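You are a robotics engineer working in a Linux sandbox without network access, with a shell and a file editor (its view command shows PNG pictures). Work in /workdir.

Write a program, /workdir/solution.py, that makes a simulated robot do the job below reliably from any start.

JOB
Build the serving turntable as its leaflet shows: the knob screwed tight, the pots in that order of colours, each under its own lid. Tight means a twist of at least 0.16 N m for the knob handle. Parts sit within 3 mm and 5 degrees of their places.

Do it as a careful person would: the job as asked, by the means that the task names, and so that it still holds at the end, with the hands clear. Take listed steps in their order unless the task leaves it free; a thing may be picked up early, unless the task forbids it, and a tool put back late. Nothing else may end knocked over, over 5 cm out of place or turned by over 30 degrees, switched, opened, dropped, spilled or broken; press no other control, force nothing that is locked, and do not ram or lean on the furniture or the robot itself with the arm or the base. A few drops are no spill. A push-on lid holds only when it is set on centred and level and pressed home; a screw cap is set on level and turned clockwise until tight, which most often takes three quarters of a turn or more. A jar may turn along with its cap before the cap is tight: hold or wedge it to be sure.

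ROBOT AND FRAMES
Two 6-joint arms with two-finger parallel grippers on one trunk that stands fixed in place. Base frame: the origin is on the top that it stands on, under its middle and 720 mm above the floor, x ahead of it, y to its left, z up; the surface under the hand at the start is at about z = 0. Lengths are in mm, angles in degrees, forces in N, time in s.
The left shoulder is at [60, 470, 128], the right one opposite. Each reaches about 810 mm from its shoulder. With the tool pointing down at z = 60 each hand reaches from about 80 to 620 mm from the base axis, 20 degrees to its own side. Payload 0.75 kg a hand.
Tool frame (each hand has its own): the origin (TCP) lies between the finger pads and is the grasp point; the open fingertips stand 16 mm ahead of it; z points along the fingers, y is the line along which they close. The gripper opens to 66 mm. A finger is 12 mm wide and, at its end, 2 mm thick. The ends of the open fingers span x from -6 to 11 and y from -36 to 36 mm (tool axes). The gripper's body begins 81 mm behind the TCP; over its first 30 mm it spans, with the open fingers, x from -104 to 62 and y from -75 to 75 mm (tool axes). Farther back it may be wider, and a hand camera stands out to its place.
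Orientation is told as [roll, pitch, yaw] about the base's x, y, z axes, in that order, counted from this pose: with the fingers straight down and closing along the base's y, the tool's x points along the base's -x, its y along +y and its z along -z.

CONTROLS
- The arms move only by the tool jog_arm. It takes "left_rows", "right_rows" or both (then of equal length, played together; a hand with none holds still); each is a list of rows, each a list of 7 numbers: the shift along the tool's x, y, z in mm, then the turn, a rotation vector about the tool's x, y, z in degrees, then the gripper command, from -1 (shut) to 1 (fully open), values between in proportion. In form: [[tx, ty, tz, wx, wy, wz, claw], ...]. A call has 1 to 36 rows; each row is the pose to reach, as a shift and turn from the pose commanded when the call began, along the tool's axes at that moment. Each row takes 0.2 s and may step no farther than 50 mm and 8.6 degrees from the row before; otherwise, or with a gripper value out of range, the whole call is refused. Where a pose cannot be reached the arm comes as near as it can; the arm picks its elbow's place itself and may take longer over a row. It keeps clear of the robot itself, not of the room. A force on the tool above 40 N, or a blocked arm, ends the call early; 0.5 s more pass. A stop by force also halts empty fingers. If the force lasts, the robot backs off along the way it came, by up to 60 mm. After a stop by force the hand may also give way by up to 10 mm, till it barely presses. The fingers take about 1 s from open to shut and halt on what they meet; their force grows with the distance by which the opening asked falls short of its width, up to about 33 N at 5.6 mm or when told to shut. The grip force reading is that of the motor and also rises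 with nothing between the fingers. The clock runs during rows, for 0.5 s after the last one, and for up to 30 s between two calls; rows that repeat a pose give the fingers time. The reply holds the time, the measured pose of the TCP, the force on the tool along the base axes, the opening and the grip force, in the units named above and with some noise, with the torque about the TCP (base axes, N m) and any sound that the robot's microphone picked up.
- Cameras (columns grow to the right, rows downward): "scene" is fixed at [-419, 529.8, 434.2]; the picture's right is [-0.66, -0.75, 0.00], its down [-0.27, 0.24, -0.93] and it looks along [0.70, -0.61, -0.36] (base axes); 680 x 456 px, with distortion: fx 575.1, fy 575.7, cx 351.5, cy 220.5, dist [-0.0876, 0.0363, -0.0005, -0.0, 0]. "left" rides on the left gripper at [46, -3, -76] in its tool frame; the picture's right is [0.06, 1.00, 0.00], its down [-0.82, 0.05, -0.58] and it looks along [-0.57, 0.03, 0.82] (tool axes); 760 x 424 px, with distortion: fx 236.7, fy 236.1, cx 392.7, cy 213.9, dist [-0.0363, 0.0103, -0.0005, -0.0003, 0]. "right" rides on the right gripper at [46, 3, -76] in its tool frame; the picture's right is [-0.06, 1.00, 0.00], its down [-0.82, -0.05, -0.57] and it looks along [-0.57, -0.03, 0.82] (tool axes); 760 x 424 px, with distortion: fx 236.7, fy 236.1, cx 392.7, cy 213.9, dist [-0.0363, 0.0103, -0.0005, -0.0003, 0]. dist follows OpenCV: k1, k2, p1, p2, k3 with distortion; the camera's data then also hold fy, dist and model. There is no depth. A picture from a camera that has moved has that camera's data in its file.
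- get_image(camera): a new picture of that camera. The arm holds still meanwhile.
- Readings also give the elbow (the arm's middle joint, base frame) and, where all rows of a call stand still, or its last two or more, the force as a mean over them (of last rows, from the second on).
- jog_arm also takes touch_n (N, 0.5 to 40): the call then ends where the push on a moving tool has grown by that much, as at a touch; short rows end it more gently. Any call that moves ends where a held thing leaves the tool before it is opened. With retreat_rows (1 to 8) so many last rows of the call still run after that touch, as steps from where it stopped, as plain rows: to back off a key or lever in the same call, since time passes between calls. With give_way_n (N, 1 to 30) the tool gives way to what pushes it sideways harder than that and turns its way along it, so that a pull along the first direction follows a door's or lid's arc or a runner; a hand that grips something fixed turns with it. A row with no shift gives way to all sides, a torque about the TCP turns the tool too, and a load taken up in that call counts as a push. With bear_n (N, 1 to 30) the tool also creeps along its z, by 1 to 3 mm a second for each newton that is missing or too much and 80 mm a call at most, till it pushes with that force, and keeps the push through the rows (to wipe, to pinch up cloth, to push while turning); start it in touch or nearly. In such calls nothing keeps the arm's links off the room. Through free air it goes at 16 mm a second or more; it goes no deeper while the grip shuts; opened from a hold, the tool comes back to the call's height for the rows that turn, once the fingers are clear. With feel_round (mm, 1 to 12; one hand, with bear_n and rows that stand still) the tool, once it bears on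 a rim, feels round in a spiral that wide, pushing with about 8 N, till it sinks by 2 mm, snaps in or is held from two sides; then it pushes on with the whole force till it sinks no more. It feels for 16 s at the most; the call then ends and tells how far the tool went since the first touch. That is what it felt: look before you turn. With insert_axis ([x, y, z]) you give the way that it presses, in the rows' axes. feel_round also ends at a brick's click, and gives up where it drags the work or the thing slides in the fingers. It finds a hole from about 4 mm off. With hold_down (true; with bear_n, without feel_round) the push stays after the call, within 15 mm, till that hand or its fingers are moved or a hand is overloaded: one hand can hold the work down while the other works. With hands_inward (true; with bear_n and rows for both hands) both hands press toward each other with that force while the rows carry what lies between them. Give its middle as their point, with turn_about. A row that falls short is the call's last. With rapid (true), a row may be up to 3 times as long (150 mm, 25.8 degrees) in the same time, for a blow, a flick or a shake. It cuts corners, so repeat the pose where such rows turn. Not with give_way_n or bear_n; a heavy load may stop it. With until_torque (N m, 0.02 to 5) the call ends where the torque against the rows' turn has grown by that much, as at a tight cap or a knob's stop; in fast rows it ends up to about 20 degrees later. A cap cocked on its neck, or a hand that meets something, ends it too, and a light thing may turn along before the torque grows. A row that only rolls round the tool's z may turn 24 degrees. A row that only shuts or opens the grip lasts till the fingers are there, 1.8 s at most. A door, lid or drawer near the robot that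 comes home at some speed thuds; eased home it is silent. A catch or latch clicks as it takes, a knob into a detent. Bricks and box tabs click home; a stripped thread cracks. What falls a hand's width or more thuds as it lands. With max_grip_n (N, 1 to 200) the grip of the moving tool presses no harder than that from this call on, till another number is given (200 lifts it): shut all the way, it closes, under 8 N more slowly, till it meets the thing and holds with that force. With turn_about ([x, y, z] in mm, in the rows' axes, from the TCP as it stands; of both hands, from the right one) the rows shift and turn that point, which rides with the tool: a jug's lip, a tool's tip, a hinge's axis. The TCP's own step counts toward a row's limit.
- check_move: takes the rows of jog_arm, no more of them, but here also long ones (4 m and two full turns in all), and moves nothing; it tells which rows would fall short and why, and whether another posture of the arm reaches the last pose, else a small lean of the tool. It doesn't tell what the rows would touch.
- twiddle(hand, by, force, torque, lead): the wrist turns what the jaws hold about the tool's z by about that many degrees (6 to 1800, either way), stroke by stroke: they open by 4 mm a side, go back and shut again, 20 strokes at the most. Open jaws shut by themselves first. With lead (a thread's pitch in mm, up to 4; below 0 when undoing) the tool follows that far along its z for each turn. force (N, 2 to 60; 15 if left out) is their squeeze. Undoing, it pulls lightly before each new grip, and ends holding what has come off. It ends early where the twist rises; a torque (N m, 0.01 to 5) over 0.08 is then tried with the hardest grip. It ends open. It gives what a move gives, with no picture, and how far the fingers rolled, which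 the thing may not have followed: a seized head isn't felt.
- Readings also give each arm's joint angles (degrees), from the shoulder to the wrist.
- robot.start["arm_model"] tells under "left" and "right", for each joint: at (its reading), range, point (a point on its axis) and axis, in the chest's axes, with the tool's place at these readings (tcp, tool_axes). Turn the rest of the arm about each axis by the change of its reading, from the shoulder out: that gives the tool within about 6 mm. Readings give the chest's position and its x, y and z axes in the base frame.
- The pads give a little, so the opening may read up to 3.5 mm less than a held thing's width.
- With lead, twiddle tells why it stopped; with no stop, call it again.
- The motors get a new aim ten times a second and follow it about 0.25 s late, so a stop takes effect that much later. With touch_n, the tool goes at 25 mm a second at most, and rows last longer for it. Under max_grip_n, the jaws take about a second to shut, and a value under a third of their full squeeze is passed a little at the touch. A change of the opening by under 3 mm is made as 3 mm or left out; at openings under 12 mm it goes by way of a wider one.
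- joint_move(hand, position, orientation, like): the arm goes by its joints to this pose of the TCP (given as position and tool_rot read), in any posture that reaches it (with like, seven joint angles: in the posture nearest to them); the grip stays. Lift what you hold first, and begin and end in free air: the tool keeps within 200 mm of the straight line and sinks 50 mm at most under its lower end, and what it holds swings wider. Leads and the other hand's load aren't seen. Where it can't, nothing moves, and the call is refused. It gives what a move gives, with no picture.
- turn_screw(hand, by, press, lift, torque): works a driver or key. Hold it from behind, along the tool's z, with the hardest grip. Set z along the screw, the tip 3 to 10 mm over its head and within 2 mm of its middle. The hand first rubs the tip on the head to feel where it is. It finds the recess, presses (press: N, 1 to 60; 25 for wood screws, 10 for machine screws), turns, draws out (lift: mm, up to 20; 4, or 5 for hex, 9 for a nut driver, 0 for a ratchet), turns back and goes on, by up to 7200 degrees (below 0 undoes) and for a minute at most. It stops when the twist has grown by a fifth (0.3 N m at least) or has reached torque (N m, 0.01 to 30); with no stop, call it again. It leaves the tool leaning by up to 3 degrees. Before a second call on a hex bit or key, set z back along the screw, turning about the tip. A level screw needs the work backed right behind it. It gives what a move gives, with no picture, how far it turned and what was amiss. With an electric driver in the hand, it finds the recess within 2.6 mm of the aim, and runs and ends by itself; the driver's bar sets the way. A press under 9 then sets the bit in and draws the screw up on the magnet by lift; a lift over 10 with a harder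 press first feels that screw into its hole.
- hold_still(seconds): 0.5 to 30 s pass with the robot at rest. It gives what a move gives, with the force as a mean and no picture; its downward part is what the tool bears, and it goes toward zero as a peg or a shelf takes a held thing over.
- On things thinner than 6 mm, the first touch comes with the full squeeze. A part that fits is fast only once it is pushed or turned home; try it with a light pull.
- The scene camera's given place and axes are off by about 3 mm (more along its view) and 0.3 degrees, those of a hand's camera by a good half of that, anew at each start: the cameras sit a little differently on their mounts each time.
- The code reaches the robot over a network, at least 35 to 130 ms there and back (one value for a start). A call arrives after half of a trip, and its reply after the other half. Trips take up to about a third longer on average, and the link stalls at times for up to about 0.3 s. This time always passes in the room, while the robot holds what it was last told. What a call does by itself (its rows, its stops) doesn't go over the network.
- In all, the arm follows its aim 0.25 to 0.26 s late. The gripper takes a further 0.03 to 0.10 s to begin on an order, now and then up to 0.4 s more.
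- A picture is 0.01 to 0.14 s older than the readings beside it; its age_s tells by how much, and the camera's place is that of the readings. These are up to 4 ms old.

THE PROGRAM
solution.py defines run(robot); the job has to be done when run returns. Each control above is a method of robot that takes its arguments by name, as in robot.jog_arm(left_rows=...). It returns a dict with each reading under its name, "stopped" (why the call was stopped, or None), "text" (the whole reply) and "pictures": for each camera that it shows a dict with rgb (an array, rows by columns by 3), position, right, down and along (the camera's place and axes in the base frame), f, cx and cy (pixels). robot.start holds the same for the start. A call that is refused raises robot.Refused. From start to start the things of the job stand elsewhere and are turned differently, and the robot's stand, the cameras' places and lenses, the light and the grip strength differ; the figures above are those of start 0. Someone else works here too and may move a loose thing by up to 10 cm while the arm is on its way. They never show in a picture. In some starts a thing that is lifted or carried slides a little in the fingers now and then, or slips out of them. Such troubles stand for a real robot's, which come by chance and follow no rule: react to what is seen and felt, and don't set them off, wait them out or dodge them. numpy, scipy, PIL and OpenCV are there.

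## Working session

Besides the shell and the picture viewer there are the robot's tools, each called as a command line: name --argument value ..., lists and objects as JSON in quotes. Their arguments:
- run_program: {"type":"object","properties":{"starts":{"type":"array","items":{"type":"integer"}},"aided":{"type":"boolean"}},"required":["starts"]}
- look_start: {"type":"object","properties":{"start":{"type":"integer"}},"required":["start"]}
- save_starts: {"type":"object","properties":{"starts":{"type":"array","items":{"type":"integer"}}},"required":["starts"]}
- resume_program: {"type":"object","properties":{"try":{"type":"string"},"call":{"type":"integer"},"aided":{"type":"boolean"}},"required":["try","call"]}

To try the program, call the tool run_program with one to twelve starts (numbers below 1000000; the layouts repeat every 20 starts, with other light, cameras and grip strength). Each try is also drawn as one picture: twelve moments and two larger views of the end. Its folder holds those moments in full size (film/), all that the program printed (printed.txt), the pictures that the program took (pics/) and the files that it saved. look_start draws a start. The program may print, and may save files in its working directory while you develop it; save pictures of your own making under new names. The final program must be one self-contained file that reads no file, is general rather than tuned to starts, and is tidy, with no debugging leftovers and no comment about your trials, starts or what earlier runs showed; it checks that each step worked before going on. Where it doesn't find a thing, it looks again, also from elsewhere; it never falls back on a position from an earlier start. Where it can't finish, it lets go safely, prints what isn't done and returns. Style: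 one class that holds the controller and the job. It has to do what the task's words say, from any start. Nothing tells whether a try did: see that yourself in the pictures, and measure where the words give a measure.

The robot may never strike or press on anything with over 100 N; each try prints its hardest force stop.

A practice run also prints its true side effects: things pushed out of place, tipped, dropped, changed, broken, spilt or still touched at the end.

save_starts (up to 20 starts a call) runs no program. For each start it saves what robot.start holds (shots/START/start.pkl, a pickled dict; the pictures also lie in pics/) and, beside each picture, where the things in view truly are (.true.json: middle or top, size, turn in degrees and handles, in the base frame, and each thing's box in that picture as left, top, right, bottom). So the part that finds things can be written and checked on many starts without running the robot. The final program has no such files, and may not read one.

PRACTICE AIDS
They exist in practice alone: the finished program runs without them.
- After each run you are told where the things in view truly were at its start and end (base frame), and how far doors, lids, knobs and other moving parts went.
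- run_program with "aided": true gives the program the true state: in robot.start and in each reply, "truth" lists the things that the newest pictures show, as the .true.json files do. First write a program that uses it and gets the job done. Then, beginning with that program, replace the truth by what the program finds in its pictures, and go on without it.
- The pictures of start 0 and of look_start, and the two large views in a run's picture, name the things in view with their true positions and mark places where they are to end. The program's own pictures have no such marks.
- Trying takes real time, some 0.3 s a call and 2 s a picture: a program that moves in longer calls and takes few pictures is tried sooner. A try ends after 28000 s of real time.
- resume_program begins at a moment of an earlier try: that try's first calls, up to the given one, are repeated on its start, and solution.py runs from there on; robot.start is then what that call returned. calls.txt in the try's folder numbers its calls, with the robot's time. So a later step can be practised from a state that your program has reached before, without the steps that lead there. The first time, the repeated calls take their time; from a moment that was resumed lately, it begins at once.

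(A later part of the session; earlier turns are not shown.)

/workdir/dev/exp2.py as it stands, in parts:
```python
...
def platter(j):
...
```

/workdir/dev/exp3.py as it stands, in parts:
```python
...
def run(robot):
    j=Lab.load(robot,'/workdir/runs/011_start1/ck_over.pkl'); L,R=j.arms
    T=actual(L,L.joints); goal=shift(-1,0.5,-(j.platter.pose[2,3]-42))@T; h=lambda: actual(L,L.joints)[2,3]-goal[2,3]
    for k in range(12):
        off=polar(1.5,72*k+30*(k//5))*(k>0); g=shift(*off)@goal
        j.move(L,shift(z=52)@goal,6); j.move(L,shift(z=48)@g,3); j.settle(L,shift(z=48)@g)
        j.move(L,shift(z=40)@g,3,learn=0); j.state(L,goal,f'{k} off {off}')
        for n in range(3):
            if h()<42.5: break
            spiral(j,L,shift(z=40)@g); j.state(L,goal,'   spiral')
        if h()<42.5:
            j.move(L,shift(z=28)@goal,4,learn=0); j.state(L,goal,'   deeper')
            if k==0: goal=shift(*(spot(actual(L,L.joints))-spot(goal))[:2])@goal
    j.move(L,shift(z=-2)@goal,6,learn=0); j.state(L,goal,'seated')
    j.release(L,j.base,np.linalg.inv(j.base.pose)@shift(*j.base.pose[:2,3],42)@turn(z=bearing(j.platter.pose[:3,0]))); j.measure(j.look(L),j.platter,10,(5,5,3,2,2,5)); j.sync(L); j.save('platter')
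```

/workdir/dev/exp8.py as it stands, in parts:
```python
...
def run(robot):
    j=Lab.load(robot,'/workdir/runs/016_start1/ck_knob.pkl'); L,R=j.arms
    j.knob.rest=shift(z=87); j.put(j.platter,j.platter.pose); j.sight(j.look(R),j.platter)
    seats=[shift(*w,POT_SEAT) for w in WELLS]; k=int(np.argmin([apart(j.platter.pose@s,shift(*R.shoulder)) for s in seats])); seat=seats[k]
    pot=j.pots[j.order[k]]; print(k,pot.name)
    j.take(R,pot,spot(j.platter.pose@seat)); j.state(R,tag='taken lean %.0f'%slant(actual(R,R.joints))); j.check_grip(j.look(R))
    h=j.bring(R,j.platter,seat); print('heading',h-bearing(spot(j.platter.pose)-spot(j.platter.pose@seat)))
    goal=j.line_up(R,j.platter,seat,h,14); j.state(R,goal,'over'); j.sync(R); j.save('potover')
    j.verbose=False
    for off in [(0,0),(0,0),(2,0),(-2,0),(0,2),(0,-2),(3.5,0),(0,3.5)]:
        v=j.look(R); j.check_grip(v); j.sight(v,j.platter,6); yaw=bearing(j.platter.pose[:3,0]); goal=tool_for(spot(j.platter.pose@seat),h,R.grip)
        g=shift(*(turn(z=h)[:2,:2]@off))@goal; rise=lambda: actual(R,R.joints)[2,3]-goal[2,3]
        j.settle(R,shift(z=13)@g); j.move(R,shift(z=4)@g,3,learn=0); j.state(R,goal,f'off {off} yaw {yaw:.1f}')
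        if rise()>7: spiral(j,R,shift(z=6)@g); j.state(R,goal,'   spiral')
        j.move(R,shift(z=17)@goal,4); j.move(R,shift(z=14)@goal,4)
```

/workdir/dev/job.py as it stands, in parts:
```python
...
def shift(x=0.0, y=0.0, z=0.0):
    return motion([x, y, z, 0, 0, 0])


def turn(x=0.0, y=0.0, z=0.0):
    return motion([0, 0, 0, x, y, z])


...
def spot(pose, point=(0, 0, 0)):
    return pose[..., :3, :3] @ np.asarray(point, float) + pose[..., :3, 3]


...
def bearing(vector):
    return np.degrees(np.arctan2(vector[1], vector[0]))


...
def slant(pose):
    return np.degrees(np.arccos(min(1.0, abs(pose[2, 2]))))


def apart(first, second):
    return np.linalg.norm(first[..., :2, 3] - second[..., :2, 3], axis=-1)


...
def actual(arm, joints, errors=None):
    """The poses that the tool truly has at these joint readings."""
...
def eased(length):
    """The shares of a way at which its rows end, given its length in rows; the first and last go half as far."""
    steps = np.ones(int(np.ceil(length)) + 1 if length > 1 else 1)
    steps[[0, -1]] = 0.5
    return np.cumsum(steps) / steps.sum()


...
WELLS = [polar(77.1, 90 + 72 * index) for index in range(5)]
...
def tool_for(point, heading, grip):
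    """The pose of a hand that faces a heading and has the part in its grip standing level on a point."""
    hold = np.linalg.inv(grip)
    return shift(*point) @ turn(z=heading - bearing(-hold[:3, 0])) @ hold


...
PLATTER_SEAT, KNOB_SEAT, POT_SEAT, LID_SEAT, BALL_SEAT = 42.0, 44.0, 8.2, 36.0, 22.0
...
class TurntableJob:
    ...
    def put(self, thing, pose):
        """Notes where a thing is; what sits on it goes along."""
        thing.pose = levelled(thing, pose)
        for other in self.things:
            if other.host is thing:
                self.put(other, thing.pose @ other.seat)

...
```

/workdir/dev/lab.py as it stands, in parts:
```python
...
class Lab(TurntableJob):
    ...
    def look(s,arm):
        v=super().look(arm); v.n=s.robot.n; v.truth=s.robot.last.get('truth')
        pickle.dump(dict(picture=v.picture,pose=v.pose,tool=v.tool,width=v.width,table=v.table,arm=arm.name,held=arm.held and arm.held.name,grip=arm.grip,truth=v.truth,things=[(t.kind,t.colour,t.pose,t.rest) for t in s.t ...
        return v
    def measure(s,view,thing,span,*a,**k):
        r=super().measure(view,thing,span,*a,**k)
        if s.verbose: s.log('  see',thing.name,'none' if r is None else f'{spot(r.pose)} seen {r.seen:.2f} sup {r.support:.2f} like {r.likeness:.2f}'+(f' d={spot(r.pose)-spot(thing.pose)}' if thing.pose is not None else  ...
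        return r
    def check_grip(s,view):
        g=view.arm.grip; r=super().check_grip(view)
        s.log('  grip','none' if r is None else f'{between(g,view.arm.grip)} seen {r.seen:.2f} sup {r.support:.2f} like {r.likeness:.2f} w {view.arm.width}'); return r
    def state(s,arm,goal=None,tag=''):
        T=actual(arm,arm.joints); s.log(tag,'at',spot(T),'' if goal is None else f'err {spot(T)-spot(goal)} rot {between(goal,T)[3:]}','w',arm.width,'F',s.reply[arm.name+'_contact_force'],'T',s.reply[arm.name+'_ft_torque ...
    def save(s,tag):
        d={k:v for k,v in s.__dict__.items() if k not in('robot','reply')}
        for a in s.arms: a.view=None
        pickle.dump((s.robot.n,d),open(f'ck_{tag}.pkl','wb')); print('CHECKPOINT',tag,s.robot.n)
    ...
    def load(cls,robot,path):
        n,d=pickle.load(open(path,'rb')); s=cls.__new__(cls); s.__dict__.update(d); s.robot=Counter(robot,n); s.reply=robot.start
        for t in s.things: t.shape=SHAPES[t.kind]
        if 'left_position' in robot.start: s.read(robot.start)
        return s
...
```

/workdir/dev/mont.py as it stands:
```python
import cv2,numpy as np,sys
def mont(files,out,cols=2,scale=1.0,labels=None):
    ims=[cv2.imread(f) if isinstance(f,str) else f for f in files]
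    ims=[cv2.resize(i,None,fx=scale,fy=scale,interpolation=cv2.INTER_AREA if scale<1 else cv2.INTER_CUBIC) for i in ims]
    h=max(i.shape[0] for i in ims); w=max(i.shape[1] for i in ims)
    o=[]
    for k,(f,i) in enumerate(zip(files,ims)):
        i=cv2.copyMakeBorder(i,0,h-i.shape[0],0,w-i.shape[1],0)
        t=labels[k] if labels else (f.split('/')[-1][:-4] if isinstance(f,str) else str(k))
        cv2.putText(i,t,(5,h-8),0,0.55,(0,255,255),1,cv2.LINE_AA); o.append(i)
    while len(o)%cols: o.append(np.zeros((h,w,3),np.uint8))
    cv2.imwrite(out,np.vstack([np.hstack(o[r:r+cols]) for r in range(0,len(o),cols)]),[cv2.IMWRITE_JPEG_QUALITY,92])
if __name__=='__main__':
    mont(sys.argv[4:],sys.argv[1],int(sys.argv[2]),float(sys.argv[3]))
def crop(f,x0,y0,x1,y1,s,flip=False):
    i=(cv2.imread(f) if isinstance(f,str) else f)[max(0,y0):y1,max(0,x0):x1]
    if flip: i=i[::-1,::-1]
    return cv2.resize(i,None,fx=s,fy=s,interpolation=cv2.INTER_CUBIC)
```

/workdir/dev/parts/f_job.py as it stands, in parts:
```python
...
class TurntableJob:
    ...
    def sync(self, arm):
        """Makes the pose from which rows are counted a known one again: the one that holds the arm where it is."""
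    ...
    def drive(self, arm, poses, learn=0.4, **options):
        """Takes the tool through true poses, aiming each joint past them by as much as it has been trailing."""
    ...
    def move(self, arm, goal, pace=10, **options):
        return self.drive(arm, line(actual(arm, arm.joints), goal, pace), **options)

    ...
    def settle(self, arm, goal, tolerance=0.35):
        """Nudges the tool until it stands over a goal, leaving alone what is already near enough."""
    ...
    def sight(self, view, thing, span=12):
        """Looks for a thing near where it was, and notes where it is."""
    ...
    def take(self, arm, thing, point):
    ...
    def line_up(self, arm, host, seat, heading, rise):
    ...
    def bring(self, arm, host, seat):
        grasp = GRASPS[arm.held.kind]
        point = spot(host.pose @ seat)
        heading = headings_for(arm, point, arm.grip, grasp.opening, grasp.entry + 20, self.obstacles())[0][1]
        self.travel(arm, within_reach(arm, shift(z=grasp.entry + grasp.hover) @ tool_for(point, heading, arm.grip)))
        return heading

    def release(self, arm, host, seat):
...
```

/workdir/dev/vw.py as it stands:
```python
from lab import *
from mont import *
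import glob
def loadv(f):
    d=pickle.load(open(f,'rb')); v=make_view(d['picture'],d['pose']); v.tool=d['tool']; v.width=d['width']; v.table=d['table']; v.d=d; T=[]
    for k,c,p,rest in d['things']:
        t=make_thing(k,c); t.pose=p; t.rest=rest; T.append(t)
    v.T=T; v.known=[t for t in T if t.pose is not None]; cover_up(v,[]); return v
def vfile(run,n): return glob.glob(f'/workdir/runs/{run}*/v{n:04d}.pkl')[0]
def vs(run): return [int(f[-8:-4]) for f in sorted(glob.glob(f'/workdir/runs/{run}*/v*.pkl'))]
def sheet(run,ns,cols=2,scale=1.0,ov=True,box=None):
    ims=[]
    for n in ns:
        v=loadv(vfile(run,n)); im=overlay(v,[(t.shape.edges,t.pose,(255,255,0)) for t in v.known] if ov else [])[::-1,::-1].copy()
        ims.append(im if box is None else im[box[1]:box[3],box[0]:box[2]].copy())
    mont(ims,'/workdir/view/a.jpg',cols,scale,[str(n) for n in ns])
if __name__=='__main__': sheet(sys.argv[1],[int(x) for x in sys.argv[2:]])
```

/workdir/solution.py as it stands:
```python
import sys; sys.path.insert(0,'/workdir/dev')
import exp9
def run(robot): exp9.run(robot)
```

resume_program --try "016_start1" --call 459

```text
start 1: the program ran to its end; ended at 856 s after 82 calls; force stops 0; side effects: tt pot green is still touched; picture: runs/018_start1/film.png
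truly, at the start (base frame, mm): turntable base middle [343.0, -9.0, 50.0], turned -100.0 degrees; steel ball middle [153.0, 276.0, 21.0], turned -84.0 degrees; steel ball middle [159.0, 225.0, 21.0], turned -84.0 degrees; steel ball middle [164.0, 173.0, 21.0], turned -84.0 degrees; steel ball middle [170.0, 121.0, 21.0], turned -84.0 degrees; steel ball middle [176.0, 70.0, 21.0], turned -84.0 degrees; platter middle [358.0, 283.0, 22.0], turned -97.0 degrees; relish pot middle [410.0, -177.0, 21.0], turned -81.0 degrees; pot lid middle [153.0, -366.0, 16.0], turned -86.0 degrees; relish pot middle [536.0, -142.0, 21.0], turned -73.0 degrees; pot lid middle [154.0, -120.0, 16.0], turned -97.0 degrees; relish pot middle [323.0, -178.0, 21.0], turned -81.0 degrees; pot lid middle [375.0, -346.0, 16.0], turned -98.0 degrees; relish pot middle [504.0, -266.0, 21.0], turned -91.0 degrees; pot lid middle [177.0, -230.0, 16.0], turned -60.0 degrees; relish pot middle [421.0, -255.0, 21.0], turned -95.0 degrees
truly, at the end (base frame, mm): turntable base middle [344.0, -8.0, 50.0], turned -104.0 degrees; platter middle [343.0, -9.0, 64.0], turned -138.0 degrees; relish pot middle [410.0, -177.0, 21.0], turned -81.0 degrees; pot lid middle [153.0, -366.0, 16.0], turned -86.0 degrees; relish pot middle [536.0, -142.0, 21.0], turned -73.0 degrees; pot lid middle [154.0, -120.0, 16.0], turned -97.0 degrees; relish pot middle [323.0, -178.0, 21.0], turned -81.0 degrees; pot lid middle [375.0, -346.0, 16.0], turned -98.0 degrees; relish pot middle [305.0, -77.0, 83.0], turned -57.0 degrees; pot lid middle [177.0, -230.0, 16.0], turned -60.0 degrees; relish pot middle [421.0, -255.0, 21.0], turned -95.0 degrees; pot lid middle [321.0, -260.0, 16.0], turned -79.0 degrees;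 knob handle middle [344.0, -8.0, 114.0], turned 123.0 degrees; rosette middle [280.0, 530.0, 8.0], turned -90.0 degrees; rosette middle [220.0, 530.0, 8.0], turned -90.0 degrees; rosette middle [340.0, 530.0, 8.0], turned -90.0 degrees
-0.6]
3 green pot
[462|764s]   see green pot [ 501.7 -275.3    0.3] seen 1.00 sup 0.85 like 0.70 d=[-1.5  4.7  0.3]
[467|772s] taken lean 1 at [ 504.6 -273.2   45.8]  w 55.1 F [1.0, -0.1, -3.3] T [0.02, -0.21, 0.01]
[468|772s]   grip [-0.9  1.4 -0.2  1.3  0.7 -0. ] seen 0.67 sup 0.64 like 0.58 w 55.1
heading -1.7728789920824966
[470|776s]   grip [ 0.6 -1.   0.8 -1.1 -0.9  0. ] seen 0.66 sup 0.91 like 0.73 w 55.1
[470|776s]   see platter [345.  -14.2  41.6] seen 0.27 sup 0.75 like 0.50 d=[ 0.1 -0.1 -0.4]
[474|781s] over at [308.5 -77.8  96.3] err [ 0.1 -0.3 14.2] rot [ 0.1 -0.  -0.1] w 55.1 F [4.8, 6.7, -0.6] T [-0.18, 0.03, 0.01]
CHECKPOINT potover 475
[476|782s]   grip [-0.  -0.1  0.1 -0.1  0.  -0. ] seen 0.66 sup 0.78 like 0.73 w 55.1
[478|785s] off (0, 0) yaw -66.5 at [308.  -78.1  84.3] err [-0.5 -0.4  2.4] rot [-0.1  0.3 -0.1] w 55.1 F [-0.5, -0.7, 1.5] T [-0.16, 0.1, 0.0]
[481|788s]   grip [-0.1 -0.2  0.1 -0.2  0.1 -0. ] seen 0.66 sup 0.80 like 0.72 w 55.1
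[488|796s] off (0, 0) yaw -66.4 at [309.4 -78.   84.2] err [ 0.5 -0.3  2.3] rot [ 0.2 -0.  -0.1] w 55.1 F [0.7, 0.8, 3.1] T [-0.19, 0.1, 0.06]
[491|799s]   grip [ 0.   0.1 -0.   0.1  0.  -0. ] seen 0.66 sup 0.78 like 0.72 w 55.1
[498|807s] off (2, 0) yaw -66.4 at [309.8 -76.3  87.4] err [1.2 1.4 5.5] rot [-0.2  0.2 -0. ] w 55.1 F [-1.3, -2.2, 3.3] T [-0.13, 0.09, 0.02]
[501|810s]   grip [ 0.1  0.1 -0.1  0.1 -0.1 -0. ] seen 0.66 sup 0.78 like 0.71 w 55.1
[508|818s] off (-2, 0) yaw -66.0 at [307.7 -79.9  84.7] err [-1.7 -2.1  2.8] rot [ 0.  -0.2  0.1] w 55.1 F [1.0, 1.5, 1.6] T [-0.15, 0.09, 0.03]
[511|821s]   grip [ 0.2  0.  -0.1 -0.  -0.2 -0. ] seen 0.66 sup 0.80 like 0.72 w 55.1
[517|828s] off (0, 2) yaw -66.7 at [305.7 -77.8  85.9] err [-2.2  0.7  3.9] rot [-0.1  0.1  0.1] w 55.1 F [1.6, 1.9, 1.5] T [-0.12, 0.07, 0.0]
[520|831s]   grip [ 0.1  0.1 -0.1  0.2 -0.  -0. ] seen 0.66 sup 0.80 like 0.72 w 55.1
[523|834s] off (0, -2) yaw -67.0 at [307.9 -79.2  84.9] err [ 1.3 -1.5  2.8] rot [ 0.1  0.2 -0.1] w 55.1 F [0.5, 1.5, 1.6] T [-0.12, 0.13, 0.03]
[526|837s]   grip [-0.1  0.   0.   0.1  0.1 -0. ] seen 0.66 sup 0.80 like 0.73 w 55.1
[529|841s] off (3.5, 0) yaw -66.5 at [308.2 -77.4  84.3] err [0.7 1.3 2.3] rot [0.1 0.6 0.1] w 55.1 F [-0.9, 0.2, 2.1] T [-0.13, 0.1, -0.01]
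[532|844s]   grip [-0.  -0.  -0.  -0.1  0.  -0. ] seen 0.66 sup 0.82 like 0.72 w 55.1
[539|852s] off (0, 3.5) yaw -66.5 at [305.4 -78.   86.8] err [-2.8  0.4  4.7] rot [ 0.3 -0.   0.1] w 55.1 F [-0.3, 0.2, 4.4] T [-0.24, 0.14, 0.02]
```

```bash
cd /workdir/dev; cat > exp9.py <<'E'
from lab import *
from exp3 import spiral
def swing(j,R,angle):
    c=shift(*spot(j.platter.pose)); T=actual(R,R.joints)
    P=[c@turn(z=angle*s)@np.linalg.inv(c)@T for s in eased(abs(angle)/5)]
    j.drive(R,P,learn=0); j.state(R,P[-1],'swung'); j.put(j.platter,j.platter.pose@turn(z=angle))
def run(robot):
    j=Lab.load(robot,'/workdir/runs/018_start1/ck_potover.pkl'); L,R=j.arms
    seats=[shift(*w,POT_SEAT) for w in WELLS]; k=3; seat=seats[k]; h=bearing(-actual(R,R.joints)[:3,0])
    goal=tool_for(spot(j.platter.pose@seat),h,R.grip)
    j.move(R,shift(z=-1)@goal,4,learn=0); j.state(R,goal,'seated')
    swing(j,R,-72); pot=R.held; j.release(R,j.platter,seat); v=j.look(R); j.sight(v,j.platter); j.measure(v,pot,6,(5,5,5,3,3,5))
    print([round(apart(j.platter.pose@s,shift(*R.shoulder))) for s in seats])
    lid=j.lids[pot.colour]; ls=shift(z=LID_SEAT)
    j.take(R,lid,spot(pot.pose@ls)); j.state(R,tag='taken lean %.0f'%slant(actual(R,R.joints))); j.check_grip(j.look(R))
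    h=j.bring(R,pot,ls); v=j.look(R); j.check_grip(v); j.sight(v,j.platter); j.measure(v,pot,6)
    goal=j.line_up(R,pot,ls,h,12); j.state(R,goal,'over'); j.sync(R); j.save('lidover'); j.verbose=False
    for off in [(0,0),(2,0),(-2,0),(0,2),(0,-3.5),(0,0)]:
        g=shift(*(turn(z=h)[:2,:2]@off))@goal
        j.settle(R,shift(z=10)@g); j.move(R,shift(z=-3)@g,3,learn=0); j.state(R,goal,f'off {off}')
        j.check_grip(j.look(R))
        if off!=(0,0) or not hasattr(j,'x'): j.move(R,shift(z=15)@goal,4); j.state(R,goal,'   up'); j.move(R,shift(z=11)@goal,4); j.x=1
    j.verbose=True; j.release(R,pot,ls); v=j.look(R); j.sight(v,j.platter); j.measure(v,lid,6,(5,5,5,3,3,5))
E
sed -i 's/exp8/exp9/g' ../solution.py
```

```text
(no output)
```

resume_program --try "018_start1" --call 475

```text
start 1: the program ran to its end; ended at 873 s after 73 calls; force stops 0; side effects: none; picture: runs/019_start1/film.png
truly, at the start (base frame, mm): turntable base middle [343.0, -9.0, 50.0], turned -100.0 degrees; steel ball middle [153.0, 276.0, 21.0], turned -84.0 degrees; steel ball middle [159.0, 225.0, 21.0], turned -84.0 degrees; steel ball middle [164.0, 173.0, 21.0], turned -84.0 degrees; steel ball middle [170.0, 121.0, 21.0], turned -84.0 degrees; steel ball middle [176.0, 70.0, 21.0], turned -84.0 degrees; platter middle [358.0, 283.0, 22.0], turned -97.0 degrees; relish pot middle [410.0, -177.0, 21.0], turned -81.0 degrees; pot lid middle [153.0, -366.0, 16.0], turned -86.0 degrees; relish pot middle [536.0, -142.0, 21.0], turned -73.0 degrees; pot lid middle [154.0, -120.0, 16.0], turned -97.0 degrees; relish pot middle [323.0, -178.0, 21.0], turned -81.0 degrees; pot lid middle [375.0, -346.0, 16.0], turned -98.0 degrees; relish pot middle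 [504.0, -266.0, 21.0], turned -91.0 degrees; pot lid middle [177.0, -230.0, 16.0], turned -60.0 degrees; relish pot middle [421.0, -255.0, 21.0], turned -95.0 degrees
truly, at the end (base frame, mm): turntable base middle [344.0, -8.0, 50.0], turned -104.0 degrees; platter middle [343.0, -6.0, 64.0], turned 152.0 degrees; relish pot middle [410.0, -177.0, 21.0], turned -81.0 degrees; pot lid middle [153.0, -366.0, 16.0], turned -86.0 degrees; relish pot middle [536.0, -142.0, 21.0], turned -73.0 degrees; pot lid middle [154.0, -120.0, 16.0], turned -97.0 degrees; relish pot middle [323.0, -178.0, 21.0], turned -81.0 degrees; pot lid middle [375.0, -346.0, 16.0], turned -98.0 degrees; relish pot middle [269.0, 8.0, 73.0], turned -128.0 degrees; pot lid middle [268.0, 8.0, 102.0], turned -60.0 degrees; relish pot middle [421.0, -255.0, 21.0], turned -95.0 degrees; pot lid middle [321.0, -260.0, 16.0], turned -79.0 degrees; knob handle middle [344.0, -8.0, 114.0], turned 123.0 degrees; ball block middle [160.0, 196.0, 8.0], turned -84.0 degrees; rosette middle [280.0, 530.0, 8.0], turned -90.0 degrees; rosette middle [220.0, 530.0, 8.0], turned -90.0 degrees
ke 0.46 d=[-0.4 -0.1 -0.7]
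[488|806s]   see green pot none
[489|806s]   grip [-0.   0.   0.   0.2  0.   0. ] seen 0.56 sup 0.75 like 0.64 w 14.6
[489|806s]   see green pot none
[496|814s] over at [270.7   3.8 133.8] err [-0.8  0.4 14.3] rot [0.1 0.1 0.1] w 14.6 F [3.6, 9.7, -0.1] T [0.1, -0.02, -0.03]
CHECKPOINT lidover 497
[504|823s] off (0, 0) at [271.7   4.6 120.1] err [0.2 1.1 0.7] rot [-0.1 -0.4 -0.1] w 14.6 F [1.4, 3.8, 15.1] T [-0.39, -0.01, 0.01]
[505|823s]   grip [ 0.6  0.4  0.3  3.6 -0.9 -0. ] seen 0.56 sup 0.75 like 0.64 w 14.6
[506|825s]    up at [271.1   3.  134.6] err [-0.3 -0.4 15.1] rot [ 0.2 -0.2 -0. ] w 14.6 F [0.8, 0.0, -3.8] T [0.22, -0.02, -0.02]
[514|835s] off (2, 0) at [272.    5.3 120. ] err [0.5 1.9 0.6] rot [-0.  -0.2  0.1] w 14.6 F [1.1, 2.1, 15.8] T [-0.37, 0.05, -0.03]
[515|835s]   grip [-0.   0.1 -0.   0.7  0.1  0. ] seen 0.56 sup 0.75 like 0.65 w 14.6
[516|837s]    up at [271.    2.8 136.3] err [-0.4 -0.7 16.9] rot [-0.  -0.3  0.1] w 14.6 F [0.7, 1.0, -3.7] T [0.19, -0.09, -0.03]
[524|846s] off (-2, 0) at [270.2   1.8 125.8] err [-1.2 -1.6  6.4] rot [-0.1 -0.7 -0.1] w 14.6 F [4.5, 8.8, 5.1] T [-0.29, 0.11, 0.03]
[525|846s]   grip [-1.1 -2.  -0.9 -0.6 -1.7  0. ] seen 0.61 sup 0.69 like 0.68 w 14.6
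[526|848s]    up at [270.5   4.  134.2] err [-1.   0.6 14.8] rot [-0.  -0.3 -0.1] w 14.6 F [-4.9, -8.6, -3.3] T [0.22, -0.05, -0.01]
[534|857s] off (0, 2) at [269.8   3.8 122.4] err [-1.6  0.4  3. ] rot [ 0.2 -0.7  0.2] w 14.6 F [3.0, 8.1, 4.0] T [-0.12, 0.06, 0.04]
[535|857s]   grip [-0.  -0.2  0.4 -1.1 -1.3 -0. ] seen 0.58 sup 0.63 like 0.67 w 14.6
[536|859s]    up at [272.1   3.3 133.8] err [ 0.7 -0.1 14.4] rot [-0.1 -0.2  0.5] w 14.6 F [-4.8, -8.1, -3.1] T [0.12, -0.07, -0.03]
[540|864s] off (0, -3.5) at [274.9   3.1 125.4] err [ 3.5 -0.4  6. ] rot [-0.  -0.8 -0.1] w 14.8 F [0.5, 0.8, 13.8] T [-0.34, -0.15, 0.04]
[541|864s]   grip [ 2.5  1.4  0.6 -2.5  0.3 -0. ] seen 0.56 sup 0.79 like 0.70 w 14.8
[542|866s]    up at [271.2   2.9 135.2] err [-0.2 -0.5 15.7] rot [ 0.   0.1 -0.3] w 14.6 F [-3.9, -10.2, -3.4] T [0.14, -0.13, -0.03]
[544|869s] off (0, 0) at [270.5   4.3 119. ] err [-0.9  0.9 -0.4] rot [-0.  -0.1  0.2] w 14.3 F [2.7, 4.7, 11.6] T [-0.23, 0.03, 0.0]
[545|869s]   grip [-1.2  0.7  0.7  2.9 -0.2 -0. ] seen 0.56 sup 0.62 like 0.64 w 14.3
[548|872s]   see platter [345.  -13.8  41.3] seen 0.41 sup 0.77 like 0.42 d=[-0.   0.2 -0.7]
[548|872s]   see green lid [269.    1.6  87.7] seen 0.78 sup 0.81 like 0.78 d=[-0.2  0.9  1.5]
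```

```bash
cd /workdir; head -12 runs/019_start1/printed.txt | cut -c1-190; cd dev; python -c "
from vw import *
print(vs('019')); sheet('019',[480,488,489,525,545,548])"
```

```text
[476|784s] seated at [307.9 -77.   83.7] err [-0.5  0.5  1.6] rot [-0.1 -0.3 -0. ] w 55.1 F [1.9, 2.0, 14.6] T [-0.38, 0.04, 0.03]
[477|788s] swung at [274.3   0.6  84.2] err [ 0.4 -1.1  0.5] rot [ 0.  -0.1 -0.2] w 55.1 F [-3.5, -8.1, -1.1] T [0.11, 0.0, 0.03]
[480|791s]   see platter [345.4 -13.8  41.8] seen 0.39 sup 0.80 like 0.62 d=[ 0.3  0.4 -0.2]
[480|791s]   see green pot [270.    1.9  52.4] seen 0.94 sup 0.90 like 0.82 d=[0.3 1.1 2.2]
[524, 604, 600, 515, 461]
[482|795s]   see green lid [ 174.2 -235.8    0.6] seen 0.94 sup 0.90 like 0.75 d=[ 3.9 -4.7  0.6]
[485|801s] taken lean 0 at [ 176.  -232.1   45.5]  w 14.6 F [0.3, 0.6, -5.4] T [0.13, -0.08, 0.0]
[486|801s]   grip [ 0.   0.6  0.4  0.8 -1.7  0. ] seen 0.56 sup 0.88 like 0.59 w 14.6
[488|806s]   grip [ 0.1  0.2  0.3  1.  -0.2  0. ] seen 0.56 sup 0.75 like 0.64 w 14.6
[488|806s]   see platter [345.  -14.   41.3] seen 0.37 sup 0.77 like 0.46 d=[-0.4 -0.1 -0.7]
[488|806s]   see green pot none
[489|806s]   grip [-0.   0.   0.   0.2  0.   0. ] seen 0.56 sup 0.75 like 0.64 w 14.6
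[480, 482, 486, 488, 489, 505, 515, 525, 535, 541, 545, 548]
```

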